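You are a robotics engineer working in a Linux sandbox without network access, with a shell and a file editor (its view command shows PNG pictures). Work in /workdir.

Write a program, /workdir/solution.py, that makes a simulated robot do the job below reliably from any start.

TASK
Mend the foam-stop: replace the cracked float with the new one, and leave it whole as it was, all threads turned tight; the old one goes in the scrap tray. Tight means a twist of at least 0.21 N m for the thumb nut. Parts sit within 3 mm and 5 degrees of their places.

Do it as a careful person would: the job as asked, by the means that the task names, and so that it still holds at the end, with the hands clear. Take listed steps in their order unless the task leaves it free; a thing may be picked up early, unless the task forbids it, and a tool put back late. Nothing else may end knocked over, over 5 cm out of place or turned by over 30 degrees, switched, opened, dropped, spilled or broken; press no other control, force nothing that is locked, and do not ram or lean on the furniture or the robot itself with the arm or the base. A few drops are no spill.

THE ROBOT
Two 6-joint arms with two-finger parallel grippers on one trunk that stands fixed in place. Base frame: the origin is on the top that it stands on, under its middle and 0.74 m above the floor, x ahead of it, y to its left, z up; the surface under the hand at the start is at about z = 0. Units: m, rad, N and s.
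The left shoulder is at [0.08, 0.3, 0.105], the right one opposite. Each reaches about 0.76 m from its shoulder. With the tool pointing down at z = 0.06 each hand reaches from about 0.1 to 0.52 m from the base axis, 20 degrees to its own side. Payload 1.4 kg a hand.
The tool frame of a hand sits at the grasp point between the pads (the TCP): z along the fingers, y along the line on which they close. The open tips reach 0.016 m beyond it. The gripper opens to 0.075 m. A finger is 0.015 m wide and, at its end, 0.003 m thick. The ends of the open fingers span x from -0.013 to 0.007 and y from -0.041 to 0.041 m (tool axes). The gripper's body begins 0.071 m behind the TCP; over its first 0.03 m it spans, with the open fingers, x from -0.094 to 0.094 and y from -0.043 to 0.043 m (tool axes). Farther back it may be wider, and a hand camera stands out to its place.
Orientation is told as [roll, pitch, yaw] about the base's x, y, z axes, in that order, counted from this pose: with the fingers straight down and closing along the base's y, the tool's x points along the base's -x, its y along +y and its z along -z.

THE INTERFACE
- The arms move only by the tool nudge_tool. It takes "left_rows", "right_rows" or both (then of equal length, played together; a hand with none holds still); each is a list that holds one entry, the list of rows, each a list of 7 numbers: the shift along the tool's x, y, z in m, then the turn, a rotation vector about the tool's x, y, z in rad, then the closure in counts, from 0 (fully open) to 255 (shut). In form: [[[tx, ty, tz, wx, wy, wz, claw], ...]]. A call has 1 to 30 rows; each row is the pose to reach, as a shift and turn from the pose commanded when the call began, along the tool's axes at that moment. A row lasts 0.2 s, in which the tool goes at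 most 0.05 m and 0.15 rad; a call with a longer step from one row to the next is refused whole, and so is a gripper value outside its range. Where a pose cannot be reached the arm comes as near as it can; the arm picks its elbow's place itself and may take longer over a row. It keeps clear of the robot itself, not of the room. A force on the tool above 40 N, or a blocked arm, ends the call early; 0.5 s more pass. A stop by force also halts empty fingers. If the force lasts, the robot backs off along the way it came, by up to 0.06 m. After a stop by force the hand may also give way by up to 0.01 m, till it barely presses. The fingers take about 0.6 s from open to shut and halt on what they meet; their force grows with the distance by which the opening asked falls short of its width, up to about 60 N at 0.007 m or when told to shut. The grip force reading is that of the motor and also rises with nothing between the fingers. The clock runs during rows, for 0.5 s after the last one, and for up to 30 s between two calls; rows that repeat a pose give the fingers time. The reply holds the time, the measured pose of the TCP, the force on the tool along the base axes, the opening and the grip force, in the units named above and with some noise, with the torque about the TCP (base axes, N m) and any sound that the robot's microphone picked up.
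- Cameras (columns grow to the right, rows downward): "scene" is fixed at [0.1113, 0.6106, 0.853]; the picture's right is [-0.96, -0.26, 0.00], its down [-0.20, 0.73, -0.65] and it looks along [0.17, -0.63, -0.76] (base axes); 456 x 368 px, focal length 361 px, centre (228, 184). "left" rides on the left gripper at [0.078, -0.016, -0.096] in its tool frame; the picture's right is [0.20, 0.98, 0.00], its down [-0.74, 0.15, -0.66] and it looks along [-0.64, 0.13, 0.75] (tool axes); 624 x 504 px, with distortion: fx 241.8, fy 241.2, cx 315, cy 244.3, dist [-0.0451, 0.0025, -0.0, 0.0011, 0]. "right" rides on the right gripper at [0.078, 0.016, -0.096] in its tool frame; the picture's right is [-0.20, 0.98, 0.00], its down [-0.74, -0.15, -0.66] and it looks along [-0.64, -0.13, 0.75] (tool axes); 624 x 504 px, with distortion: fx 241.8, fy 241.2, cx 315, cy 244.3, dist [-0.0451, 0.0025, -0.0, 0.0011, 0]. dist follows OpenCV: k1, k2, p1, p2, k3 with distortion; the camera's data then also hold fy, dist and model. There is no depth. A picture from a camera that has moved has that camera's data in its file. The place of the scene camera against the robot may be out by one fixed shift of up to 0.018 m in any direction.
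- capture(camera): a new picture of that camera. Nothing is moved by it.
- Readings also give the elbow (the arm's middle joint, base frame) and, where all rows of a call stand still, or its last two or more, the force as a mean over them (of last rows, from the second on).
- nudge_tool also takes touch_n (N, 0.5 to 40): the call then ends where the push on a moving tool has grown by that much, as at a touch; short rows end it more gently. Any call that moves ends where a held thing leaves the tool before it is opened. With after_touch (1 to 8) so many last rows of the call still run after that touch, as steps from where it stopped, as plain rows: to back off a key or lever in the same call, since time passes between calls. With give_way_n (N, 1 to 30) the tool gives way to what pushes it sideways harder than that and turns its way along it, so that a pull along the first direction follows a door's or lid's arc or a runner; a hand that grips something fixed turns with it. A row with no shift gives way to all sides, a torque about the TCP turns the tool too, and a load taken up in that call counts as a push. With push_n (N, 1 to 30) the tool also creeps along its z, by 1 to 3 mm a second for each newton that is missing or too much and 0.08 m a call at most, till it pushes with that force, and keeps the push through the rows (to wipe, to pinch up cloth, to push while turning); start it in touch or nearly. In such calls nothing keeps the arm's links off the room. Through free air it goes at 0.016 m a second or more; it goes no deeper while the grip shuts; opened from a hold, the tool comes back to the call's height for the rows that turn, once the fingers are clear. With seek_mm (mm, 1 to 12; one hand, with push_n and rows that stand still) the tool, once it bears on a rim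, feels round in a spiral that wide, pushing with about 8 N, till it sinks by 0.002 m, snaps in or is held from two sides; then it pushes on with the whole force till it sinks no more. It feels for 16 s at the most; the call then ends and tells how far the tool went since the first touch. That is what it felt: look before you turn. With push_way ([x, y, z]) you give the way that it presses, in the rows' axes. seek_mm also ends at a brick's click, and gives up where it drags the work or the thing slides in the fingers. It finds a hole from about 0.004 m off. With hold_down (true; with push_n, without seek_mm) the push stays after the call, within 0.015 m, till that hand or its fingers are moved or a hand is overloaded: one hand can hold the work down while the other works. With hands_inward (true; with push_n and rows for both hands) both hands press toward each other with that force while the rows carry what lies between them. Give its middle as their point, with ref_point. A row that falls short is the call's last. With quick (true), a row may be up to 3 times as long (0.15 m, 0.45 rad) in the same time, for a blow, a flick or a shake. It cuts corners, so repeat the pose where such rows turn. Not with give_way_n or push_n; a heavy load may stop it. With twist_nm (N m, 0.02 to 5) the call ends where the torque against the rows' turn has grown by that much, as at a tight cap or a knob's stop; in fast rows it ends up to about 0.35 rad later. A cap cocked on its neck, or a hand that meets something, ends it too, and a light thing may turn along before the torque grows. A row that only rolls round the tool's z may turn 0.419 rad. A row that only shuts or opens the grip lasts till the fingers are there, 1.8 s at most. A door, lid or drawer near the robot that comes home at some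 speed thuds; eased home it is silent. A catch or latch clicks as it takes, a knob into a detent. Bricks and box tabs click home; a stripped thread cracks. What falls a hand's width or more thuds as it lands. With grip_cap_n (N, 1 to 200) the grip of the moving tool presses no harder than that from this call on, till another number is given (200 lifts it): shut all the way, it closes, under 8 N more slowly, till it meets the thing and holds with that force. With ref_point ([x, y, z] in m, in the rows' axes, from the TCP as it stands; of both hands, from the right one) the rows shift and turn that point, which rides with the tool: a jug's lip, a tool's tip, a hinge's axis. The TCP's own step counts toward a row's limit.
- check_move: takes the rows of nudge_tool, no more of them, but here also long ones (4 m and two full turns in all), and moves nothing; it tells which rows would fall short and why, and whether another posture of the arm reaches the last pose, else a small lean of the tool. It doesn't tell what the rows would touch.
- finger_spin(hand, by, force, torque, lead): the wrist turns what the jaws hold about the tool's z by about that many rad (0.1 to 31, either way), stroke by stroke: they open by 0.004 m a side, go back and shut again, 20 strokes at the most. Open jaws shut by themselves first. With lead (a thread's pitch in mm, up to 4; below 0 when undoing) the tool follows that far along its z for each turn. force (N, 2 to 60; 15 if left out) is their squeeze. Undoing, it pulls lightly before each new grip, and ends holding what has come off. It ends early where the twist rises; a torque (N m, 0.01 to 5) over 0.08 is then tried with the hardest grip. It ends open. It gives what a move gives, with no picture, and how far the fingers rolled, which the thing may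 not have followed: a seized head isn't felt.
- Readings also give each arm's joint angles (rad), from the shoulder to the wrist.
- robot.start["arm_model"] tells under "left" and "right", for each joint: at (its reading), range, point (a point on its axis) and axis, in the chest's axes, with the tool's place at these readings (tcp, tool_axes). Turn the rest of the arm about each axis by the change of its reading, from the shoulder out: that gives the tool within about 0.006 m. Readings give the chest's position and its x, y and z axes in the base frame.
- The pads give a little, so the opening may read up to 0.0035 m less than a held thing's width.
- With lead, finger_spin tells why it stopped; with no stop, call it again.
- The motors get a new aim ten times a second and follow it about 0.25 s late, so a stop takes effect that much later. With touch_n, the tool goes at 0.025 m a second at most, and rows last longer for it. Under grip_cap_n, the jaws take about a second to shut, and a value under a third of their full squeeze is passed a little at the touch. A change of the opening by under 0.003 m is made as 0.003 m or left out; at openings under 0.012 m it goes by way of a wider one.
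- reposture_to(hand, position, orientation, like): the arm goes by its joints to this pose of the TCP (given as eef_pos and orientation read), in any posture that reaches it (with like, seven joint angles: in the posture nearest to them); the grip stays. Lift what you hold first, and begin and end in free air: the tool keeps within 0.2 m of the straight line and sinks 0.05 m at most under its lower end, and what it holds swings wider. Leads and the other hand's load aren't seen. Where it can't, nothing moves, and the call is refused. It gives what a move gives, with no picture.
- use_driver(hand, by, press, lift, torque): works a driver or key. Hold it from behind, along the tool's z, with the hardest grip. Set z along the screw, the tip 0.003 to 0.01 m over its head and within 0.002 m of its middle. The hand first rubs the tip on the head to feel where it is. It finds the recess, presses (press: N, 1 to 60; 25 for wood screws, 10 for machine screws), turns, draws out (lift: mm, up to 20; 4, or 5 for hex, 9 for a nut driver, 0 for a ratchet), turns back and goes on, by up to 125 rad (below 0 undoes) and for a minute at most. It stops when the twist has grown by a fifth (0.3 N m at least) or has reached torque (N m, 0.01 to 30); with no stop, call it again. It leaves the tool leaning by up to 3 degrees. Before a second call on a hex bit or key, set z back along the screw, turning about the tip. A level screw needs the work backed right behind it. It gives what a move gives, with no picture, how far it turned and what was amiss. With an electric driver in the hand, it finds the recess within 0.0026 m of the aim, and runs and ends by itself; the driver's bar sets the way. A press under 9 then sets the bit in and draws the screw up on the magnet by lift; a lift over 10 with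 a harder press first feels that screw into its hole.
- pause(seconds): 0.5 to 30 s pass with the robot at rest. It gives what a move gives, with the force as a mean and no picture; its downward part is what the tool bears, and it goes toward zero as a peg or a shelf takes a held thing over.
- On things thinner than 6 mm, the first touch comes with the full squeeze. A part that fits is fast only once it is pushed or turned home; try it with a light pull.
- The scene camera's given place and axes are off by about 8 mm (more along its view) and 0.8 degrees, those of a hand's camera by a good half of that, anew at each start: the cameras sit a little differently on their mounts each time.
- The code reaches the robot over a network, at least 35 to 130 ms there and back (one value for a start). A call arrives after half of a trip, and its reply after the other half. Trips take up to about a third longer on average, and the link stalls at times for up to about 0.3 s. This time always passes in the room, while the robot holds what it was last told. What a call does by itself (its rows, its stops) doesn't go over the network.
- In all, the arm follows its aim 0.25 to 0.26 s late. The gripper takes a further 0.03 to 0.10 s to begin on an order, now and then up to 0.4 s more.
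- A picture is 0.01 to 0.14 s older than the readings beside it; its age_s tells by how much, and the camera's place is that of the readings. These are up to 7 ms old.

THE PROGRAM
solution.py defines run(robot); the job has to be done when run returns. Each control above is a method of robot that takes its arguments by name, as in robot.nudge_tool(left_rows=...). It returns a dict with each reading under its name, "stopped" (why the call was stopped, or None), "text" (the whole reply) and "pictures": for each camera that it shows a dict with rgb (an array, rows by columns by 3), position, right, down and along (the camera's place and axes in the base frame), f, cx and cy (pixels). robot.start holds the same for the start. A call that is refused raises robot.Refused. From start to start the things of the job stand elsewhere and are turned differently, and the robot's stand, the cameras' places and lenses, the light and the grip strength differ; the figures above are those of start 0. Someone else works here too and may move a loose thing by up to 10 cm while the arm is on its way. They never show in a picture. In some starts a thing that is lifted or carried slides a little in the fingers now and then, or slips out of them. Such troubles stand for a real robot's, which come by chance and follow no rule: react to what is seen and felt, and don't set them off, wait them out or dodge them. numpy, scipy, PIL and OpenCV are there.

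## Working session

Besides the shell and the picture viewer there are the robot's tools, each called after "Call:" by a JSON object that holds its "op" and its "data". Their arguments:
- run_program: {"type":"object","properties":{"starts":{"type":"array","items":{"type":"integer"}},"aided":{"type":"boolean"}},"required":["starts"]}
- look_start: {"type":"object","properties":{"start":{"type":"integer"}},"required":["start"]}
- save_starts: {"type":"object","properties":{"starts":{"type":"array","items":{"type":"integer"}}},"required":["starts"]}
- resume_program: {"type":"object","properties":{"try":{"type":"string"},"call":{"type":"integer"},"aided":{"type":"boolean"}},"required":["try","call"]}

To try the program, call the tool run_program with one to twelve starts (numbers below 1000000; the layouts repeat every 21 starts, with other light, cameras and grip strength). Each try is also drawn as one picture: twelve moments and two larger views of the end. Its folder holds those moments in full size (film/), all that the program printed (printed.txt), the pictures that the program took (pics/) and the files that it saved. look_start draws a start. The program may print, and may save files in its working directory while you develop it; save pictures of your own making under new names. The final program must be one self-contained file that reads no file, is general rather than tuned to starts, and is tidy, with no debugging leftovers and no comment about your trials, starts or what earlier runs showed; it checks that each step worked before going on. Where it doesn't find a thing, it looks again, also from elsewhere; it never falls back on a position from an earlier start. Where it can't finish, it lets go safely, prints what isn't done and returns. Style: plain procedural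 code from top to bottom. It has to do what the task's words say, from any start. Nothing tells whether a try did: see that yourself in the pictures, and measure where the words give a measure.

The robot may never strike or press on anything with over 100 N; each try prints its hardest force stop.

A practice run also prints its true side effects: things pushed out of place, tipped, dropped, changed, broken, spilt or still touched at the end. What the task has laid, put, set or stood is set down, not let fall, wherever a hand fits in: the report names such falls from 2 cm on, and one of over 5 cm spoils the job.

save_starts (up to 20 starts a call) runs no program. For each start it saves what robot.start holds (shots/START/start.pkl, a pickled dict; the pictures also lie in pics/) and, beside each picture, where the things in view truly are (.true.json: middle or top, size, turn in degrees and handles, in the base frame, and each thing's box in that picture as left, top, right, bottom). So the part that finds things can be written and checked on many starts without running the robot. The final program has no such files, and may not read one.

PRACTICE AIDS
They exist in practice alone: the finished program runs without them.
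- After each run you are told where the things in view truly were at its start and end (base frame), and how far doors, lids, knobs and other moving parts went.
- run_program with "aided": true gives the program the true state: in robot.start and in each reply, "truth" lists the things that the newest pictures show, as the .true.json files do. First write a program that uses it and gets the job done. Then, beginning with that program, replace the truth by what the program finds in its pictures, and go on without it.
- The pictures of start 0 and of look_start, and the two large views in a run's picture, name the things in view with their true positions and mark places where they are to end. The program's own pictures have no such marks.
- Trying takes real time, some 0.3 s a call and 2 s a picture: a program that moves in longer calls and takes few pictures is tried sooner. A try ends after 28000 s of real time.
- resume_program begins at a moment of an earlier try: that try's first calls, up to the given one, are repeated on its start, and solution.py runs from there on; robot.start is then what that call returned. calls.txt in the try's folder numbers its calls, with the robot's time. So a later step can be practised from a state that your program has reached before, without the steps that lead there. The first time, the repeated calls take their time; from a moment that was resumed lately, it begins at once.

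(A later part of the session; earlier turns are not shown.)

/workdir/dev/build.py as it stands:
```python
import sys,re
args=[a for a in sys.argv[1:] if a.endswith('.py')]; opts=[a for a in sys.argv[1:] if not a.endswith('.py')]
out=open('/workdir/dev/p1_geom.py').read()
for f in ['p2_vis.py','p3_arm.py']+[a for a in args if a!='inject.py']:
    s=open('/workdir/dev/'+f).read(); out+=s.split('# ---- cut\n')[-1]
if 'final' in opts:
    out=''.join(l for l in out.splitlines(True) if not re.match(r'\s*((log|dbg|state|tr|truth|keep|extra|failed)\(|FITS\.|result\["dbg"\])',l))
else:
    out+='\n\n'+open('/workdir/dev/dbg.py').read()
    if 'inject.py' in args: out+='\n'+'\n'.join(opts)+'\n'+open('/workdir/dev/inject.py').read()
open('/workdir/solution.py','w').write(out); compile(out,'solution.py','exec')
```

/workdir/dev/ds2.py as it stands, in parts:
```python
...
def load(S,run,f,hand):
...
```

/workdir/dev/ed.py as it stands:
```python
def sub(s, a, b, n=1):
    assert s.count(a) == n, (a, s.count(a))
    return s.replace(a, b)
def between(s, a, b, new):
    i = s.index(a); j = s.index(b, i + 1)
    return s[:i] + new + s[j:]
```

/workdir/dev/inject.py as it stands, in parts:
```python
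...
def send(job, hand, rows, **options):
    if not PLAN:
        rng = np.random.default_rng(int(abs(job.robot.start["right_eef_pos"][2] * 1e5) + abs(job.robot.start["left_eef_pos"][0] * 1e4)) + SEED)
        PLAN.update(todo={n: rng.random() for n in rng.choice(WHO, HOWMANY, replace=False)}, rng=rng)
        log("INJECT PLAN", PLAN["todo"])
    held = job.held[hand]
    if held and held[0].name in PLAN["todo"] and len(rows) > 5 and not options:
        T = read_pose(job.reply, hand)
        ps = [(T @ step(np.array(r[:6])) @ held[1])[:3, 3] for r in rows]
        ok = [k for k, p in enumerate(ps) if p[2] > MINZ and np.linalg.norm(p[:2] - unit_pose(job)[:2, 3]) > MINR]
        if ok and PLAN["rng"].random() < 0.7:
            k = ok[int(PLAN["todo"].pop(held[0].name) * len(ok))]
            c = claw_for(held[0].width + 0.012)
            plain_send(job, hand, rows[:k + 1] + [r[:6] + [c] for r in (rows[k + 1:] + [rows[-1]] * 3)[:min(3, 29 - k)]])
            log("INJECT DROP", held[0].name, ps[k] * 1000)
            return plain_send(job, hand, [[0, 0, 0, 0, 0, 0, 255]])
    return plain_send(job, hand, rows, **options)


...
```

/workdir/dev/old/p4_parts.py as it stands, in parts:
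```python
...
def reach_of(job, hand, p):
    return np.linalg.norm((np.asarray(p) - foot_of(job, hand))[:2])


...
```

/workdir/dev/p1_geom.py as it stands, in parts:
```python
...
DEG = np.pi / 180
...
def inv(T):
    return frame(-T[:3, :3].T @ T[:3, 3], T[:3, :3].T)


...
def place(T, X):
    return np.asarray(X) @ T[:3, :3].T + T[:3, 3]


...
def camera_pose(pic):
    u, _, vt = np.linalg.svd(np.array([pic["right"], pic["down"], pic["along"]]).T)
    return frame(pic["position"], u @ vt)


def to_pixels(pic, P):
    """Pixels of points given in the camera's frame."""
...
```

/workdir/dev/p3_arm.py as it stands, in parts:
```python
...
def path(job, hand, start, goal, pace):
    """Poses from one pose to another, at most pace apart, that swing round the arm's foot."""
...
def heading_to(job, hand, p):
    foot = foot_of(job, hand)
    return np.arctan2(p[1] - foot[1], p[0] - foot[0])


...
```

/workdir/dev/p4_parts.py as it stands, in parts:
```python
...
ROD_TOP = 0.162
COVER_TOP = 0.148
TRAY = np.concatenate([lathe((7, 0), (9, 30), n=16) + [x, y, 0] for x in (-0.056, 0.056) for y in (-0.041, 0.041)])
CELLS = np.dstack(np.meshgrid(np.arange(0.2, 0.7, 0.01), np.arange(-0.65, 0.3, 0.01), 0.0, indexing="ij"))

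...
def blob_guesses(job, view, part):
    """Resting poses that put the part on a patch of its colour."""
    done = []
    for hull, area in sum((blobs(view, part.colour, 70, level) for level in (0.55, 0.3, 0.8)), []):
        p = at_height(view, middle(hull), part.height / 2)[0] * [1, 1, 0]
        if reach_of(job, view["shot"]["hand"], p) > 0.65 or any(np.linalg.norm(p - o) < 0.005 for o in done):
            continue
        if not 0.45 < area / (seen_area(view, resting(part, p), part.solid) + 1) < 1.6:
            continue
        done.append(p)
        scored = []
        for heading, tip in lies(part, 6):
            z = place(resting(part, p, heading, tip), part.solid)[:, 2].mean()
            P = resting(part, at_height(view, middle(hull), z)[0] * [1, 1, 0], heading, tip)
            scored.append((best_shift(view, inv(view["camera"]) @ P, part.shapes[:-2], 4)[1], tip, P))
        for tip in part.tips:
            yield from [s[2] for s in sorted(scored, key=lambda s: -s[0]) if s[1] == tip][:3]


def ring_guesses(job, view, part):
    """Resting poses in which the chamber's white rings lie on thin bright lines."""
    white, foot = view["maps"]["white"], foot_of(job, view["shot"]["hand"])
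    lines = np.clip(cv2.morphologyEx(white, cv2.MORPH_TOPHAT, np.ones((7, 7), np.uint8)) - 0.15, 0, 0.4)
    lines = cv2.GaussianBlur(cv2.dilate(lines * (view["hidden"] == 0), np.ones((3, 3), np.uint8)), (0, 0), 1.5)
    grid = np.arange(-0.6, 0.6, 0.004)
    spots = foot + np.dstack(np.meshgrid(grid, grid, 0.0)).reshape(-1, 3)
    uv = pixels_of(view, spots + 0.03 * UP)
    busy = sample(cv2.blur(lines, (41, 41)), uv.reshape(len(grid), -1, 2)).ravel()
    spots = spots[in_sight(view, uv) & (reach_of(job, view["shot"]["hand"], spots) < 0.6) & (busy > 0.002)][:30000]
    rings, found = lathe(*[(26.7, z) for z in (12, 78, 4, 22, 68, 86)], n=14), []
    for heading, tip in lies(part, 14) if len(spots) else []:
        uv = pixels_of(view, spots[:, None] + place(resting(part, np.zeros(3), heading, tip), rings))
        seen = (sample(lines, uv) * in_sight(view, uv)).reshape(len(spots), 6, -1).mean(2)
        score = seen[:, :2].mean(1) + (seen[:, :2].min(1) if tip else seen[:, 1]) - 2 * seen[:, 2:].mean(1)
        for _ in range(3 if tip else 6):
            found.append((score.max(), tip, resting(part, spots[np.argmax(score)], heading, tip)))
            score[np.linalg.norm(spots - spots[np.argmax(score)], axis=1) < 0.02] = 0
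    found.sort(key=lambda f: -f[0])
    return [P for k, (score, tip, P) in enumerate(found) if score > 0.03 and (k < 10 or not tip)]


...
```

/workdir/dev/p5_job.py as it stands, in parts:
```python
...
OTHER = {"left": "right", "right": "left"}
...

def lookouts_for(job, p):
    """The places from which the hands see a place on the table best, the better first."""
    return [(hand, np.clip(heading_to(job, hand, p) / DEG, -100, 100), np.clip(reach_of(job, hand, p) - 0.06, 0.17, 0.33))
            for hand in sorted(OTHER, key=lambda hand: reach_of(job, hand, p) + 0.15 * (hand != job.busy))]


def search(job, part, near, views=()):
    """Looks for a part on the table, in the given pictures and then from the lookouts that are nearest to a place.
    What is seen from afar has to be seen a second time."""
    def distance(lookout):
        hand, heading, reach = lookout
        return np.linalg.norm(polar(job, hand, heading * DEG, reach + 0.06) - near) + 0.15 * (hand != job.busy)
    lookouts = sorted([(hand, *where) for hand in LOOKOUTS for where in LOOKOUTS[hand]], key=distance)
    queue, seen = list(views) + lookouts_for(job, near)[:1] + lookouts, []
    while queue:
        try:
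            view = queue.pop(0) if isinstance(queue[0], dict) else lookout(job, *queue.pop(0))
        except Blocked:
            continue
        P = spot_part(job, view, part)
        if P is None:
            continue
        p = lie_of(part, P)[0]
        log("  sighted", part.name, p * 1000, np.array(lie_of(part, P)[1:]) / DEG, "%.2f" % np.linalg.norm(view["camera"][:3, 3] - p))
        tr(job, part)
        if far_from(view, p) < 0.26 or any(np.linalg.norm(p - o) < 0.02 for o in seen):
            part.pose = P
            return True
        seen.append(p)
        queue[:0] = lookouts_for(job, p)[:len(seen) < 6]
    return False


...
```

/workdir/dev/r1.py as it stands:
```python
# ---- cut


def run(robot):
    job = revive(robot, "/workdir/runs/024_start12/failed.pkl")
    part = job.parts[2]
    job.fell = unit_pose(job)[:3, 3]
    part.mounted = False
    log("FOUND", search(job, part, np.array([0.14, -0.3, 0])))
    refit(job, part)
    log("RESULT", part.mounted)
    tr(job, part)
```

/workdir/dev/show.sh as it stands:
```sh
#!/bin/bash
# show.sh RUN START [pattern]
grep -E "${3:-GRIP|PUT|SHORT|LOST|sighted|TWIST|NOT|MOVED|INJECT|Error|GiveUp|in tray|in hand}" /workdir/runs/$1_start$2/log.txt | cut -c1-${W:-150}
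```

Call:
{"op": "resume_program", "data": {"try": "024_start12", "call": 262, "aided": true}}

```text
start 12: the program crashed; ended at 637 s after 55 calls; force stops 0; side effects: none; picture: runs/028_start12/film.png
truly, at the start (base frame, m): new float middle [0.183, -0.192, 0.02], turned 146.0 degrees; clear chamber middle [0.295, -0.152, 0.087], turned -90.0 degrees; chamber cover middle [0.295, -0.152, 0.136], turned -90.0 degrees; thumb nut middle [0.295, -0.152, 0.158], turned -90.0 degrees; cracked float middle [0.295, -0.152, 0.07], turned -90.0 degrees; scrap tray top [0.366, 0.28, 0.004], turned -82.0 degrees; scrap tray middle [0.366, 0.28, 0.015], turned -82.0 degrees; leaflet middle [0.54, -0.194, 0.133], turned -94.0 degrees; cup of pale blue paint middle [0.155, 0.128, 0.045], turned -78.0 degrees
truly, at the end (base frame, m): new float middle [0.294, -0.152, 0.07], turned 167.0 degrees; clear chamber middle [0.144, -0.303, 0.026], turned -144.0 degrees; chamber cover middle [0.26, -0.429, 0.012], turned -156.0 degrees; thumb nut middle [0.313, -0.56, 0.01], turned 22.0 degrees; cracked float middle [0.373, 0.282, 0.024], turned -31.0 degrees; scrap tray top [0.366, 0.28, 0.004], turned -82.0 degrees; scrap tray middle [0.366, 0.28, 0.015], turned -82.0 degrees; leaflet middle [0.54, -0.194, 0.133], turned -94.0 degrees; cup of pale blue paint middle [0.155, 0.128, 0.045], turned -78.0 degrees
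Traceback (most recent call last):
  File "solution.py", line 1786, in run
    refit(job, part)
    ~~~~~^^^^^^^^^^^
  File "solution.py", line 1655, in refit
    put_on(job, part)
    ~~~~~~^^^^^^^^^^^
  File "solution.py", line 1508, in put_on
    if part.mounted or thread_on(job, part):
                       ~~~~~~~~~^^^^^^^^^^^
  File "solution.py", line 1483, in thread_on
    travel(job, hand, carrying(job, hand, place(unit_pose(job), (ROD_TOP + SLIDE + 0.01) * UP)))
                      ~~~~~~~~^^^^^^^^^^^^^^^^^^^^^^^^^^^^^^^^^^^^^^^^^^^^^^^^^^^^^^^^^^^^^^^^^
  File "solution.py", line 1243, in carrying
    return holding(job, hand, upright(job, hand, p))
  File "solution.py", line 1239, in holding
    return P @ inv(job.held[hand][1])
                   ~~~~~~~~~~~~~~^^^
TypeError: 'NoneType' object is not subscriptable
```

```bash
cd /workdir/dev; cat ../runs/028_start12/log.txt | cut -c1-140 | head -50; python3 - <<'E'
import glob,json,numpy as np
from PIL import Image,ImageDraw
import sys; sys.path.insert(0,'.')
from p1_geom import *
ims=[]
for f in sorted(glob.glob('../runs/028_start12/pics/*t.png')):
    pic=json.load(open(f[:-4]+'.json')); C=camera_pose(pic); P=place(inv(C),[0.144,-0.303,0.026]); uv=to_pixels(pic,P)
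    if P[2]>0 and 0<uv[0]<624 and 0<uv[1]<504:
        im=Image.open(f).convert('RGB'); d=ImageDraw.Draw(im); d.text((5,5),f[-13:]+' %.2f'%np.linalg.norm(P),fill='white'); ims.append(im); print(f,uv,np.linalg.norm(P))
m=Image.new('RGB',(1248,504*((len(ims)+1)//2)))
for i,im in enumerate(ims): m.paste(im,(624*(i%2),504*(i//2)))
m.save('/tmp/a.png')
E
```

```text
  fit 1 chamber [(0.37, 29)]
  fit 2 chamber [(0.53, 36)]
  fit 3 chamber [(0.37, 28)]
  fit 4 chamber [(0.47, 37)]
  fit 5 chamber [(0.56, 44)]
  fit 6 chamber [(0.47, 32)]
  fit 7 chamber [(0.13, 10)]
  fit 8 chamber [(0.57, 43)]
  fit 9 chamber [(0.34, 26)]
  fit 10 chamber [(0.46, 18)]
  fit 11 chamber [(0.38, 29)]
  fit 12 chamber [(0.35, 27)]
  fit 13 chamber [(0.92, 36)]
  sighted chamber [  -7.96 -306.22    0.  ] [-175.77   90.  ] 0.59
     TRUE clear chamber [0.144, -0.303, 0.026] yaw -144.0 tilt 90
  fit 14 chamber [(0.14, 10)]
  fit 15 chamber [(0.42, 33)]
  fit 16 chamber [(1.0, 76)]
  sighted chamber [ 142.19 -291.48    0.  ] [123.69  90.  ] 0.53
     TRUE clear chamber [0.144, -0.303, 0.026] yaw -144.0 tilt 90
  fit 17 chamber [(0.54, 37)]
  fit 18 chamber [(0.6, 18)]
  fit 19 chamber [(0.53, 39)]
  fit 20 chamber [(0.41, 31)]
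  fit 21 chamber [(0.36, 28)]
  fit 22 chamber [(0.28, 21)]
FOUND False
../runs/028_start12/pics/332_left.png [256.94901229 188.06748179] 0.4021025864129699
../runs/028_start12/pics/343_left.png [334.59732284 282.78698558] 0.598708084127816
../runs/028_start12/pics/349_left.png [172.00622357 240.95851953] 0.5888849293367933
../runs/028_start12/pics/352_left.png [ 53.52955237 170.08964715] 0.5331823421682305
```

View /tmp/a.png

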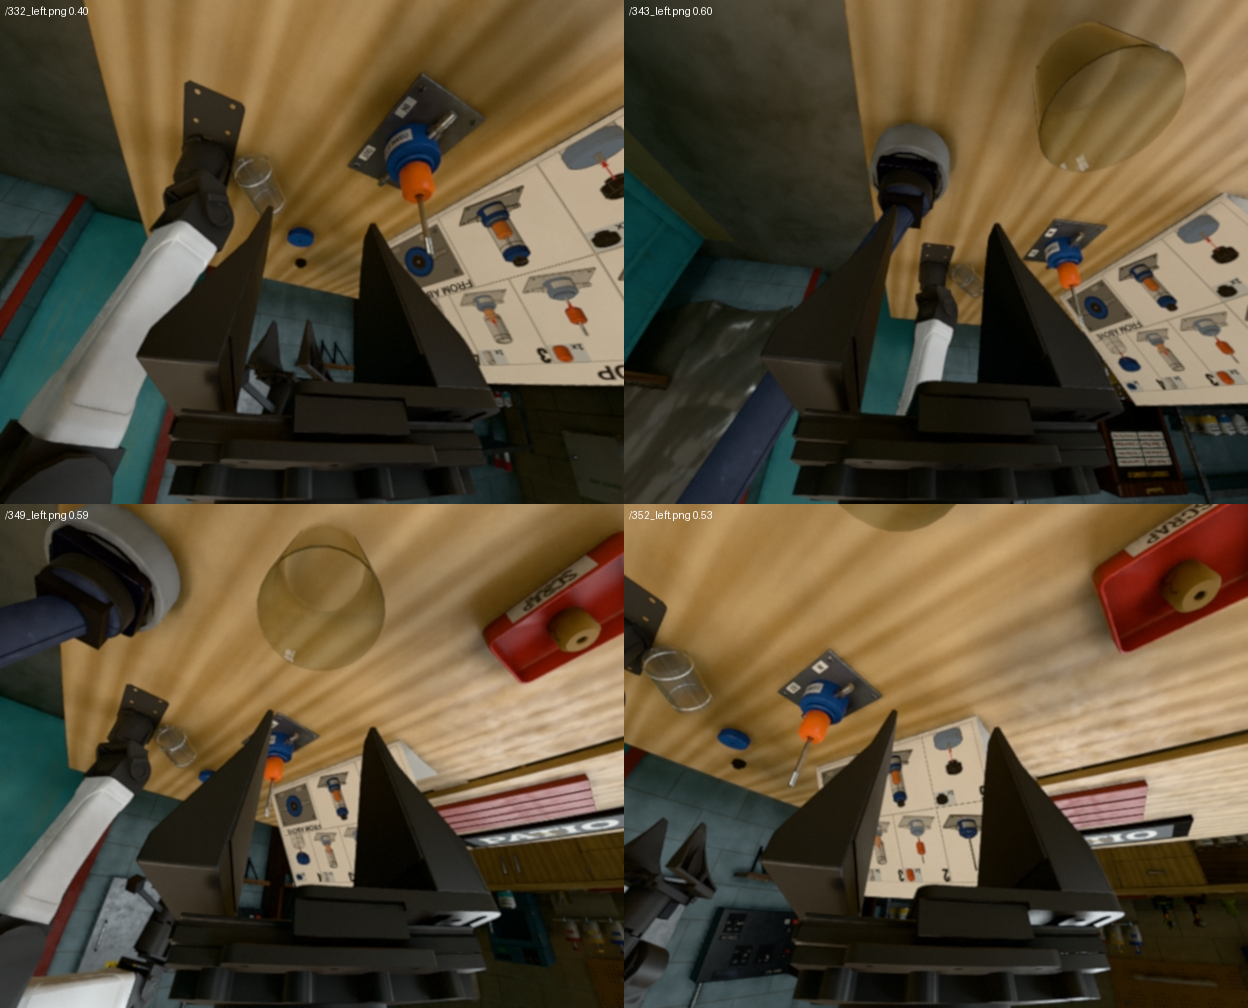

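```bash
cd /workdir/dev; python3 - <<'E'
from ed import *
s=open('p4_parts.py').read()
s=sub(s,'grid = np.arange(-0.6, 0.6, 0.004)','grid = np.arange(-FARTHEST, FARTHEST, 0.004)')
s=sub(s,'spots) < 0.6) &','spots) < FARTHEST) &')
s=sub(s,'p) > 0.65 or any','p) > FARTHEST or any')
s=sub(s,'COVER_TOP = 0.148\n','COVER_TOP = 0.148\nFARTHEST = 0.66\n')
open('p4_parts.py','w').write(s)
s=open('p5_job.py').read()
s=sub(s,'queue[:0] = lookouts_for(job, p)[:len(seen) < 6]','queue[:0] = lookouts_for(job, p)[:1] if len(seen) < 6 else []')
s=between(s,'def lookouts_for','def search','''def lookout_for(job, p):
    """The place from which a hand sees a place on the table best; none sees what is close to its own foot."""
    reach = {hand: reach_of(job, hand, p) for hand in OTHER}
    hand = min(OTHER, key=lambda hand: reach[hand] + 0.15 * (hand != job.busy) + (reach[hand] < 0.13))
    return hand, np.clip(heading_to(job, hand, p) / DEG, -100, 100), np.clip(reach[hand] - 0.06, 0.17, 0.33)


''')
s=sub(s,'lookouts_for(job, near)[:1]','[lookout_for(job, near)]')
s=sub(s,'''        queue[:0] = lookouts_for(job, p)[:1] if len(seen) < 6 else []
''','''        if len(seen) < 6:
            queue.insert(0, lookout_for(job, p))
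''')
open('p5_job.py','w').write(s)
E
sed -i 's/    log("FOUND", search(job, part, np.array(\[0.14, -0.3, 0\])))/    find_part(job, part, np.array([0.14, -0.3, 0]))/' r1.py; python3 build.py p4_parts.py p5_job.py r1.py
```

```text
(no output)
```

Call:
{"op": "resume_program", "data": {"try": "024_start12", "call": 262, "aided": true}}

```text
start 12: the program crashed; ended at 657 s after 77 calls; force stops 0; side effects: none; picture: runs/029_start12/film.png
truly, at the start (base frame, m): new float middle [0.183, -0.192, 0.02], turned 146.0 degrees; clear chamber middle [0.295, -0.152, 0.087], turned -90.0 degrees; chamber cover middle [0.295, -0.152, 0.136], turned -90.0 degrees; thumb nut middle [0.295, -0.152, 0.158], turned -90.0 degrees; cracked float middle [0.295, -0.152, 0.07], turned -90.0 degrees; scrap tray top [0.366, 0.28, 0.004], turned -82.0 degrees; scrap tray middle [0.366, 0.28, 0.015], turned -82.0 degrees; leaflet middle [0.54, -0.194, 0.133], turned -94.0 degrees; cup of pale blue paint middle [0.155, 0.128, 0.045], turned -78.0 degrees
truly, at the end (base frame, m): new float middle [0.294, -0.152, 0.07], turned 167.0 degrees; clear chamber middle [0.144, -0.303, 0.026], turned -144.0 degrees; chamber cover middle [0.26, -0.429, 0.012], turned -156.0 degrees; thumb nut middle [0.313, -0.56, 0.01], turned 22.0 degrees; cracked float middle [0.373, 0.282, 0.024], turned -31.0 degrees; scrap tray top [0.366, 0.28, 0.004], turned -82.0 degrees; scrap tray middle [0.366, 0.28, 0.015], turned -82.0 degrees; cup of pale blue paint middle [0.155, 0.128, 0.045], turned -78.0 degrees; leaflet middle [0.54, -0.194, 0.133], turned -94.0 degrees
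Traceback (most recent call last):
  File "solution.py", line 1789, in run
    refit(job, part)
    ~~~~~^^^^^^^^^^^
  File "solution.py", line 1658, in refit
    put_on(job, part)
    ~~~~~~^^^^^^^^^^^
  File "solution.py", line 1510, in put_on
    fetch(job, "right", part)
    ~~~~~^^^^^^^^^^^^^^^^^^^^
  File "solution.py", line 1376, in fetch
    raise GiveUp("the %s is where no hand can take it" % part.name)
<run_path>.GiveUp: the chamber is where no hand can take it
```

```bash
cd /workdir/dev; grep -v "  fit" ../runs/029_start12/log.txt | cut -c1-260 | head -50
```

```text
  sighted chamber [ -6.28 291.62   0.  ] [-7.62 90.  ] 0.59
     TRUE clear chamber [0.144, -0.303, 0.026] yaw -144.0 tilt 90
  sighted chamber [ 145.98 -302.47    0.  ] [124.54  90.  ] 0.40
     TRUE clear chamber [0.144, -0.303, 0.026] yaw -144.0 tilt 90
  sighted chamber [ 142.75 -292.1     0.  ] [123.7  90. ] 0.53
     TRUE clear chamber [0.144, -0.303, 0.026] yaw -144.0 tilt 90
     check [ 132.5  -276.73   30.1 ] [ 0.39 -0.58 -0.72] 11 right hand would fall short: row 7, 8, 9, 10, 11 (row 7: joint 4 at its end (1 is at the shoulder); short by 0.021 m and 0.349 rad; no clear posture reaches the last pose from here)
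     check [ 132.64 -276.95   30.33] [ 0.36 -0.53 -0.77] 11 right hand would fall short: row 7, 8, 9, 10, 11 (row 7: joint 4 at its end (1 is at the shoulder); short by 0.021 m and 0.332 rad; no clear posture reaches the last pose from here)
     check [ 132.79 -277.18   30.55] [ 0.33 -0.49 -0.81] 11 right hand would fall short: row 7, 8, 9, 10, 11 (row 7: joint 4 at its end (1 is at the shoulder); short by 0.016 m and 0.227 rad; no clear posture reaches the last pose from here)
     check [ 132.95 -277.42   30.74] [ 0.29 -0.44 -0.85] 11 right hand would fall short: row 7, 8, 9, 10, 11 (row 7: joint 4 at its end (1 is at the shoulder); short by 0.017 m and 0.244 rad; no clear posture reaches the last pose from here)
     check [ 153.   -307.47   30.1 ] [-0.39  0.58 -0.72] 8 right hand would fall short: row 6, 7 (row 6: joint 4 at its end (1 is at the shoulder); short by 0.029 m and 0.628 rad; another posture of the arm reaches the last pose)
     check [ 129.48 -272.2    34.53] [ 0.41 -0.62 -0.67] 11 right hand would fall short: row 7, 8, 9, 10, 11 (row 7: joint 4 at its end (1 is at the shoulder); short by 0.022 m and 0.489 rad; no clear posture reaches the last pose from here)
     check [ 152.85 -307.26   30.33] [-0.36  0.53 -0.77] 8 right hand would fall short: row 6, 7 (row 6: joint 4 at its end (1 is at the shoulder); short by 0.027 m and 0.524 rad; another posture of the arm reaches the last pose)
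     check [ 152.54 -306.79   30.74] [-0.29  0.44 -0.85] 7 right hand would fall short: row 5, 6, 7 (row 5: joint 4 at its end (1 is at the shoulder); short by 0.03 m and 0.367 rad; another posture of the arm reaches the last pose)
     check [ 152.7  -307.03   30.55] [-0.33  0.49 -0.81] 8 right hand would fall short: row 6, 7, 8 (row 6: joint 4 at its end (1 is at the shoulder); short by 0.028 m and 0.454 rad; another posture of the arm reaches the last pose)
     check [ 156.02 -312.     34.53] [-0.41  0.62 -0.67] 8 right hand would fall short: row 6, 7 (row 6: joint 4 at its end (1 is at the shoulder); short by 0.028 m and 0.681 rad; another posture of the arm reaches the last pose)
     check [ 133.94 -278.9    31.42] [ 0.1  -0.14 -0.98] 8 right hand would fall short: row 6, 7, 8 (row 6: the arm would meet the robot's body; short by 0.027 m and 0.122 rad; no clear posture reaches the last pose from here)
     check [ 150.59 -303.86   31.42] [ 0.1  -0.14 -0.98] 7 right hand would fall short: row 5, 6, 7 (row 5: the arm would meet the robot's body; short by 0.005 m and 0.017 rad; no clear posture reaches the last pose from here; it does with the tool turned by 
     check [ 134.42 -279.62   31.5 ] [ 0.  0. -1.] 8 right hand would fall short: row 6, 7, 8 (row 6: the arm would meet the robot's body; short by 0.029 m and 0.14 rad; no clear posture reaches the last pose from here)
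     check [ 151.07 -304.58   31.5 ] [ 0.  0. -1.] 7 right hand would fall short: row 5, 6, 7 (row 5: the arm would meet the robot's body; short by 0.006 m and 0.017 rad; no clear posture reaches the last pose from here; it does with the tool turned by 
     check [ 134.91 -280.35   31.42] [-0.1   0.14 -0.98] 10 right hand would fall short: row 7, 8, 9, 10 (row 7: the arm would meet the robot's body; short by 0.006 m and 0.087 rad; no clear posture reaches the last pose from here)
     check [ 133.25 -277.86   31.03] [ 0.23 -0.35 -0.91] 9 right hand would fall short: row 7, 8, 9 (row 7: joint 4 at its end (1 is at the shoulder); short by 0.024 m and 0.314 rad; no clear posture reaches the last pose from here)
     check [ 149.9  -302.82   31.03] [ 0.23 -0.35 -0.91] 7 right hand would fall short: row 5, 6, 7 (row 5: joint 4 at its end (1 is at the shoulder); short by 0.012 m and 0.157 rad; no clear posture reaches the last pose from here)
     check [ 134.42 -279.62   31.5 ] [ 0.  0. -1.] 10 right hand would fall short: row 8, 9, 10 (row 8: the arm would meet the robot's body; short by 0.026 m and 0.436 rad; no clear posture reaches the last pose from here)
     check [ 151.07 -304.58   31.5 ] [ 0.  0. -1.] 10 right hand would fall short: row 8, 9, 10 (row 8: joint 4 at its end (1 is at the shoulder); short by 0.02 m and 0.349 rad; no clear posture reaches the last pose from here)
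     check [ 135.14 -280.7    31.33] [-0.14  0.22 -0.97] 9 right hand would fall short: row 7, 8, 9 (row 7: the arm would meet the robot's body; short by 0.028 m and 0.192 rad; no clear posture reaches the last pose from here)
     check [ 151.79 -305.66   31.33] [-0.14  0.22 -0.97] 7 right hand would fall short: row 5, 6, 7 (row 5: the arm would meet the robot's body; short by 0.008 m and 0.017 rad; another posture of the arm reaches the last pose)
     check [ 149.29 -301.91   30.33] [ 0.36 -0.53 -0.77] 7 right hand would fall short: row 5, 6, 7 (row 5: joint 4 at its end (1 is at the shoulder); short by 0.025 m and 0.087 rad; no clear posture reaches the last pose from here)
     check [ 133.71 -278.55   31.33] [ 0.14 -0.22 -0.97] 10 right hand would fall short: row 7, 8, 9, 10 (row 7: joint 4 at its end (1 is at the shoulder); short by 0.017 m and 0.244 rad; no clear posture reaches the last pose from here)
     check [ 150.35 -303.51   31.33] [ 0.14 -0.22 -0.97] 10 right hand would fall short: row 7, 8, 9, 10 (row 7: joint 4 at its end (1 is at the shoulder); short by 0.008 m and 0.122 rad; no clear posture reaches the last pose from here)
     check [ 135.81 -281.7    30.83] [-0.28  0.42 -0.87] 9 right hand would fall short: row 6, 7, 8, 9 (row 6: joint 4 at its end (1 is at the shoulder); short by 0.023 m and 0.244 rad; no clear posture reaches the last pose from here)
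     check [ 152.46 -306.66   30.83] [-0.28  0.42 -0.87] 7 right hand would fall short: row 5, 6, 7 (row 5: joint 4 at its end (1 is at the shoulder); short by 0.028 m and 0.349 rad; another posture of the arm reaches the last pose)
     check [ 133.04 -277.54   30.83] [ 0.28 -0.42 -0.87] 11 right hand would fall short: row 7, 8, 9, 10, 11 (row 7: joint 4 at its end (1 is at the shoulder); short by 0.017 m and 0.209 rad; no clear posture reaches the last pose from here)
     check [ 149.68 -302.5    30.83] [ 0.28 -0.42 -0.87] 10 right hand would fall short: row 7, 8, 9, 10 (row 7: joint 4 at its end (1 is at the shoulder); short by 0.015 m and 0.227 rad; no clear posture reaches the last pose from here)
     check [ 132.64 -276.95   30.33] [ 0.36 -0.53 -0.77] 8 left hand would fall short: row 6, 7, 8 (row 6: the arm would meet the other arm; short by 0.023 m and 0.035 rad; no clear posture reaches the last pose from here; it does with the tool turned by [-0.
     check [ 149.29 -301.91   30.33] [ 0.36 -0.53 -0.77] 8 left hand would fall short: row 6, 7, 8 (row 6: the arm would meet the other arm; short by 0.009 m and 0.017 rad; no clear posture reaches the last pose from here; it does with the tool turned by [-0.
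     check [ 132.24 -276.34   29.58] [ 0.44 -0.66 -0.62] 9 left hand would fall short: row 7, 8, 9 (row 7: the arm would meet the other arm; short by 0.018 m and 0.017 rad; no clear posture reaches the last pose from here)
     check [ 148.88 -301.3    29.58] [ 0.44 -0.66 -0.62] 9 left hand would fall short: row 7, 8, 9 (row 7: the arm would meet the other arm; short by 0.016 m and 0.017 rad; no clear posture reaches the last pose from here; it does with the tool turned by [-0.
```

```bash
cd /workdir/dev; sed -i 's/np.linalg.norm(p\[:2\] - unit_pose(job)\[:2, 3\]) > MINR\]/MAXR > np.linalg.norm(p[:2] - unit_pose(job)[:2, 3]) > MINR]/' inject.py; grep -n MAXR inject.py; python3 build.py p4_parts.py p5_job.py inject.py SEED=5 'WHO=["cover","chamber","old float","new float"]' HOWMANY=2 MINZ=0.1 MINR=0.0 MAXR=0.05 SLIDES=0.1
```

```text
13:        ok = [k for k, p in enumerate(ps) if p[2] > MINZ and MAXR > np.linalg.norm(p[:2] - unit_pose(job)[:2, 3]) > MINR]
```

Call:
{"op": "run_program", "data": {"starts": [15,17,18,19,22,24], "aided": true}}

```text
start 15: the program ran to its end; ended at 302 s after 188 calls; force stops 0; side effects: none; picture: runs/030_start15/film.png
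truly, at the start (base frame, m): new float middle [0.331, -0.439, 0.02], turned 148.0 degrees; clear chamber middle [0.295, -0.152, 0.087], turned -90.0 degrees; chamber cover middle [0.295, -0.152, 0.136], turned -90.0 degrees; thumb nut middle [0.295, -0.152, 0.158], turned -90.0 degrees; cracked float middle [0.295, -0.152, 0.07], turned -90.0 degrees; scrap tray top [0.461, 0.326, 0.004], turned -86.0 degrees; scrap tray middle [0.461, 0.326, 0.015], turned -86.0 degrees; leaflet middle [0.544, -0.193, 0.133], turned -77.0 degrees; cup of pale blue paint middle [0.155, 0.128, 0.045], turned -78.0 degrees
truly, at the end (base frame, m): new float middle [0.341, -0.238, 0.023], turned -96.0 degrees; clear chamber middle [0.377, -0.268, 0.045], turned -117.0 degrees; chamber cover middle [0.297, -0.334, 0.012], turned -144.0 degrees; thumb nut middle [0.192, -0.495, 0.01], turned -132.0 degrees; cracked float middle [0.459, 0.327, 0.024], turned -22.0 degrees; scrap tray top [0.461, 0.326, 0.004], turned -86.0 degrees; scrap tray middle [0.461, 0.326, 0.015], turned -86.0 degrees; cup of pale blue paint middle [0.155, 0.128, 0.045], turned -78.0 degrees; leaflet middle [0.544, -0.193, 0.133], turned -77.0 degrees
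Stopped: the new float is where no hand can take it.
Not done: refit the new float, refit the chamber, refit the cover, fasten the thumb nut.

start 17: the program ran to its end; ended at 360 s after 187 calls; force stops 0; side effects: none; picture: runs/030_start17/film.png
truly, at the start (base frame, m): new float middle [0.15, -0.16, 0.02], turned 55.0 degrees; clear chamber middle [0.245, -0.152, 0.087], turned -90.0 degrees; chamber cover middle [0.245, -0.152, 0.136], turned -90.0 degrees; thumb nut middle [0.245, -0.152, 0.158], turned -90.0 degrees; cracked float middle [0.245, -0.152, 0.07], turned -90.0 degrees; scrap tray top [0.394, 0.315, 0.004], turned -52.0 degrees; scrap tray middle [0.394, 0.315, 0.015], turned -52.0 degrees; leaflet middle [0.448, -0.109, 0.133], turned -89.0 degrees; cup of pale blue paint middle [0.105, 0.128, 0.045], turned -78.0 degrees
truly, at the end (base frame, m): new float middle [0.15, -0.16, 0.02], turned 55.0 degrees; clear chamber middle [0.245, -0.152, 0.087], turned -92.0 degrees; chamber cover middle [0.268, -0.419, 0.012], turned -159.0 degrees; thumb nut middle [0.193, -0.496, 0.01], turned -134.0 degrees; cracked float middle [0.245, -0.153, 0.07], turned -105.0 degrees; scrap tray top [0.394, 0.315, 0.004], turned -52.0 degrees; scrap tray middle [0.394, 0.315, 0.015], turned -52.0 degrees; cup of pale blue paint middle [0.105, 0.128, 0.045], turned -78.0 degrees; leaflet middle [0.448, -0.109, 0.133], turned -89.0 degrees
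Stopped: the chamber fell and wasn't found.
Not done: recover the chamber, remove the chamber, scrap the old float, refit the new float, refit the chamber, refit the cover, fasten the thumb nut.

start 18: the program ran to its end; ended at 622 s after 420 calls; force stops 0; side effects: none; picture: runs/030_start18/film.png
truly, at the start (base frame, m): new float middle [0.283, -0.309, 0.02], turned 85.0 degrees; clear chamber middle [0.245, -0.152, 0.087], turned -90.0 degrees; chamber cover middle [0.245, -0.152, 0.136], turned -90.0 degrees; thumb nut middle [0.245, -0.152, 0.158], turned -90.0 degrees; cracked float middle [0.245, -0.152, 0.07], turned -90.0 degrees; scrap tray top [0.326, 0.231, 0.004], turned -70.0 degrees; scrap tray middle [0.326, 0.231, 0.015], turned -70.0 degrees; leaflet middle [0.542, -0.001, 0.133], turned -92.0 degrees; cup of pale blue paint middle [0.105, 0.128, 0.045], turned -78.0 degrees
truly, at the end (base frame, m): new float middle [0.245, -0.153, 0.07], turned -17.0 degrees; clear chamber middle [0.245, -0.152, 0.087], turned -122.0 degrees; chamber cover middle [0.245, -0.153, 0.136], turned -8.0 degrees; thumb nut middle [0.245, -0.152, 0.158], turned -83.0 degrees; cracked float middle [0.328, 0.232, 0.024], turned -36.0 degrees; scrap tray top [0.326, 0.231, 0.004], turned -70.0 degrees; scrap tray middle [0.326, 0.231, 0.015], turned -70.0 degrees; cup of pale blue paint middle [0.105, 0.128, 0.045], turned -78.0 degrees; leaflet middle [0.542, -0.001, 0.133], turned -92.0 degrees
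The new float is in, the thumb nut is tight and the old float is in the scrap tray.

start 19: the program ran to its end; ended at 268 s after 164 calls; force stops 0; side effects: none; picture: runs/030_start19/film.png
truly, at the start (base frame, m): new float middle [0.379, -0.423, 0.02], turned 113.0 degrees; clear chamber middle [0.295, -0.152, 0.087], turned -90.0 degrees; chamber cover middle [0.295, -0.152, 0.136], turned -90.0 degrees; thumb nut middle [0.295, -0.152, 0.158], turned -90.0 degrees; cracked float middle [0.295, -0.152, 0.07], turned -90.0 degrees; scrap tray top [0.489, 0.312, 0.004], turned -51.0 degrees; scrap tray middle [0.489, 0.312, 0.015], turned -51.0 degrees; cup of pale blue paint middle [0.155, 0.128, 0.045], turned -78.0 degrees; leaflet middle [0.539, -0.023, 0.133], turned -79.0 degrees
truly, at the end (base frame, m): new float middle [0.379, -0.423, 0.02], turned 113.0 degrees; clear chamber middle [0.295, -0.152, 0.087], turned -91.0 degrees; chamber cover middle [0.295, -0.152, 0.137], turned -91.0 degrees; thumb nut middle [0.19, -0.496, 0.01], turned -125.0 degrees; cracked float middle [0.295, -0.152, 0.07], turned -90.0 degrees; scrap tray middle [0.489, 0.312, 0.015], turned -51.0 degrees; cup of pale blue paint middle [0.155, 0.128, 0.045], turned -78.0 degrees; leaflet middle [0.539, -0.023, 0.133], turned -79.0 degrees
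Stopped: the cover fell and wasn't found.
Not done: recover the cover, remove the cover, remove the chamber, scrap the old float, refit the new float, refit the chamber, refit the cover, fasten the thumb nut.

start 22: the program ran to its end; ended at 650 s after 427 calls; force stops 0; side effects: none; picture: runs/030_start22/film.png
truly, at the start (base frame, m): new float middle [0.24, -0.324, 0.02], turned 42.0 degrees; clear chamber middle [0.295, -0.102, 0.087], turned -90.0 degrees; chamber cover middle [0.295, -0.102, 0.136], turned -90.0 degrees; thumb nut middle [0.295, -0.102, 0.158], turned -90.0 degrees; cracked float middle [0.295, -0.102, 0.07], turned -90.0 degrees; scrap tray top [0.379, 0.266, 0.004], turned -105.0 degrees; scrap tray middle [0.379, 0.266, 0.015], turned -105.0 degrees; leaflet middle [0.533, -0.103, 0.133], turned -88.0 degrees; cup of pale blue paint middle [0.155, 0.178, 0.045], turned -78.0 degrees
truly, at the end (base frame, m): new float middle [0.295, -0.101, 0.07], turned 121.0 degrees; clear chamber middle [0.294, -0.102, 0.087], turned -26.0 degrees; chamber cover middle [0.295, -0.102, 0.136], turned 13.0 degrees; thumb nut middle [0.295, -0.102, 0.158], turned -81.0 degrees; cracked float middle [0.381, 0.268, 0.024], turned -37.0 degrees; scrap tray top [0.379, 0.266, 0.004], turned -105.0 degrees; scrap tray middle [0.379, 0.266, 0.015], turned -105.0 degrees; cup of pale blue paint middle [0.155, 0.178, 0.045], turned -78.0 degrees; leaflet middle [0.533, -0.103, 0.133], turned -88.0 degrees
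The new float is in, the thumb nut is tight and the old float is in the scrap tray.

start 24: the program ran to its end; ended at 386 s after 212 calls; force stops 0; side effects: none; picture: runs/030_start24/film.png
truly, at the start (base frame, m): new float middle [0.208, -0.21, 0.02], turned 101.0 degrees; clear chamber middle [0.295, -0.152, 0.087], turned -90.0 degrees; chamber cover middle [0.295, -0.152, 0.136], turned -90.0 degrees; thumb nut middle [0.295, -0.152, 0.158], turned -90.0 degrees; cracked float middle [0.295, -0.152, 0.07], turned -90.0 degrees; scrap tray top [0.437, 0.336, 0.004], turned -76.0 degrees; scrap tray middle [0.437, 0.336, 0.015], turned -76.0 degrees; leaflet middle [0.546, -0.156, 0.133], turned -78.0 degrees; cup of pale blue paint middle [0.155, 0.128, 0.045], turned -78.0 degrees
truly, at the end (base frame, m): new float middle [0.208, -0.21, 0.02], turned 101.0 degrees; clear chamber middle [0.295, -0.152, 0.087], turned -95.0 degrees; chamber cover middle [0.268, -0.418, 0.012], turned -153.0 degrees; thumb nut middle [0.194, -0.498, 0.01], turned -128.0 degrees; cracked float middle [0.295, -0.151, 0.07], turned -92.0 degrees; scrap tray top [0.437, 0.336, 0.004], turned -76.0 degrees; scrap tray middle [0.437, 0.336, 0.015], turned -76.0 degrees; cup of pale blue paint middle [0.155, 0.128, 0.045], turned -78.0 degrees; leaflet middle [0.546, -0.156, 0.133], turned -78.0 degrees
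Stopped: the old float doesn't come off.
Not done: scrap the old float, refit the new float, refit the chamber, refit the cover, fasten the thumb nut.
```

```bash
cd /workdir/dev; for s in 17 19 24; do echo == $s; W=150 ./show.sh 030 $s "GRIP|PUT|SHORT|LOST|sighted|TWIST|NOT|MOVED|INJECT|Error|GiveUp|in tray|in hand|seated|shut on" | tail -22; done
```

```text
== 17
INJECT PLAN {np.str_('new float'): 0.5271327776443719, np.str_('chamber'): 0.3660029842973216}
  sighted new float [ 148.83 -158.82    0.  ] [0. 0.] 0.30
  sighted new float [ 149.84 -157.47    0.  ] [0. 0.] 0.30
t=146 PUT thumb nut [ 187.89 -497.09    0.  ] z [ 0.01 -0.01 -1.  ]
  sighted thumb nut [ 186.79 -497.35    0.  ] [0. 0.] 0.17
t=171 shut on cover right [ 243.04 -150.85  146.46] tilt 15.3 y_z -0.3 open 0.0545 grip 25.6 F [0.3, 0.7, 0.0] M [-0.05, 0.02, -0.01] None
t=174 PUT cover [ 263.42 -417.5     0.  ] z [ 0.23 -0.14 -0.96]
  sighted cover [ 262.53 -418.99    0.  ] [0. 0.] 0.18
t=195 shut on chamber right [ 241.62 -151.02  120.91] tilt 25.1 y_z -0.0 open 0.0521 grip 25.7 F [0.4, 0.8, 0.2] M [-0.01, 0.05, 0.0] None
t=201 PUT chamber [ 294.58 -312.3     0.  ] z [ 0.42 -0.02 -0.91]
INJECT DROP chamber [ 252.02 -165.29  191.61]
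t=206 LOST chamber right [ 274.06 -205.08  274.13] tilt 27.2 y_z -0.0 open 0.0003 grip 0.1 F [0.0, 0.1, 0.0] M [0.0, -0.01, 0.0] None
  sighted chamber [ 256.92 -211.77    0.  ] [0. 0.] 0.48
  sighted chamber [ 276.72 -228.11    0.  ] [0. 0.] 0.56
  sighted chamber [732.47 220.41   0.  ] [0. 0.] 0.66
    raise GiveUp("the %s fell and wasn't found" % part.name)
<run_path>.GiveUp: the chamber fell and wasn't found
== 19
INJECT PLAN {np.str_('new float'): 0.6870895213479998, np.str_('cover'): 0.034129317735760556}
  sighted new float [ 381.71 -426.8     0.  ] [130.3  90. ] 0.40
  sighted new float [ 376.31 -424.08    0.  ] [0. 0.] 0.32
t=139 PUT thumb nut [ 188.09 -497.29    0.  ] z [-0.01 -0.03 -1.  ]
  sighted thumb nut [ 186.06 -497.72    0.  ] [0. 0.] 0.17
t=165 shut on cover right [ 292.77 -152.47  146.41] tilt 15.2 y_z 0.2 open 0.0552 grip 21.6 F [-0.2, 0.5, 0.5] M [0.02, -0.05, -0.01] None
t=168 PUT cover [ 263.62 -417.7     0.  ] z [ 0.23 -0.13 -0.97]
INJECT DROP cover [ 296.15 -155.68  192.68]
t=172 LOST cover right [ 311.16 -203.87  217.48] tilt 15.2 y_z 0.0 open 0.0 grip 38.8 F [-0.5, -0.4, 0.3] M [0.0, 0.0, 0.03] None
    raise GiveUp("the %s fell and wasn't found" % part.name)
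<run_path>.GiveUp: the cover fell and wasn't found
== 24
t=197 shut on chamber right [ 292.75 -151.18  120.45] tilt 25.1 y_z -0.2 open 0.0517 grip 23.8 F [0.3, 0.3, -0.9] M [-0.01, 0.04, -0.01] None
t=203 PUT chamber [ 294.58 -312.3     0.  ] z [ 0.42 -0.02 -0.91]
INJECT DROP chamber [ 298.95 -167.21  194.23]
t=208 LOST chamber right [ 306.09 -213.21  274.59] tilt 24.9 y_z 0.1 open 0.0 grip 0.1 F [0.5, 0.4, 0.4] M [0.0, -0.02, -0.01] None
  sighted chamber [ 341.38 -188.48    0.  ] [0. 0.] 0.40
  sighted chamber [-10.3  288.12   0.  ] [-13.05  90.  ] 0.58
t=272 SHORT of [ 20.79  27.67 210.  ] right [ 27.33  -8.95 209.28] tilt 15.6 y_z -0.0 open 0.075 grip 0.2 F [0.4, -0.1, -1.0] M [0.0, 0.0, -0.02] None
t=273 SHORT of [ 20.79  27.67 210.  ] right [ 26.62  -9.11 209.39] tilt 15.6 y_z -0.0 open 0.075 grip 0.0 F [-0.4, -0.6, 0.1] M [0.0, -0.01, 0.02] Non
t=274 SHORT of [ 20.79  27.67 210.  ] right [ 26.62  -9.11 209.39] tilt 15.6 y_z -0.0 open 0.075 grip 0.1 F [-0.1, -0.4, -0.1] M [-0.02, -0.02, 0.0] N
  sighted chamber [ 317.98 -214.17    0.  ] [0. 0.] 0.48
  sighted chamber [ 342.29 -231.93    0.  ] [0. 0.] 0.59
  sighted chamber [  -8.76 -294.91    0.  ] [ 4. 90.] 0.58
t=340 SHORT of [ 22.07 -27.82 210.  ] left [ 28.22   6.4  208.84] tilt 15.7 y_z 0.2 open 0.075 grip 0.1 F [0.2, 0.3, -1.1] M [-0.01, -0.04, -0.01] Non
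t=341 SHORT of [ 22.07 -27.82 210.  ] left [ 27.94   5.5  208.51] tilt 15.7 y_z 0.2 open 0.075 grip 0.0 F [0.7, 0.7, -1.0] M [-0.02, 0.01, -0.01] None
t=342 SHORT of [ 22.07 -27.82 210.  ] left [ 28.03   5.6  208.53] tilt 15.7 y_z 0.2 open 0.075 grip 0.0 F [0.4, 0.6, -0.5] M [0.04, 0.0, -0.04] None
  sighted chamber [ 323.51 -221.69    0.  ] [0. 0.] 0.58
t=358 shut on old float left [ 293.27 -148.51   82.08] tilt 45.1 y_z 0.2 open 0.0517 grip 24.0 F [0.2, 1.0, -0.2] M [-0.01, 0.04, 0.01] None
INJECT SLIDE old float 0.010163592164506657
t=368 shut on old float left [ 295.11 -147.87   92.5 ] tilt 45.0 y_z -0.1 open 0.0517 grip 23.0 F [0.8, -1.0, -0.6] M [-0.01, 0.01, 0.02] None
t=375 shut on old float left [ 295.54 -149.11   83.35] tilt 45.2 y_z 0.2 open 0.0517 grip 23.0 F [-0.5, -0.9, -0.3] M [-0.04, -0.02, -0.02] None
    raise GiveUp("the %s doesn't come off" % part.name)
<run_path>.GiveUp: the old float doesn't come off
```

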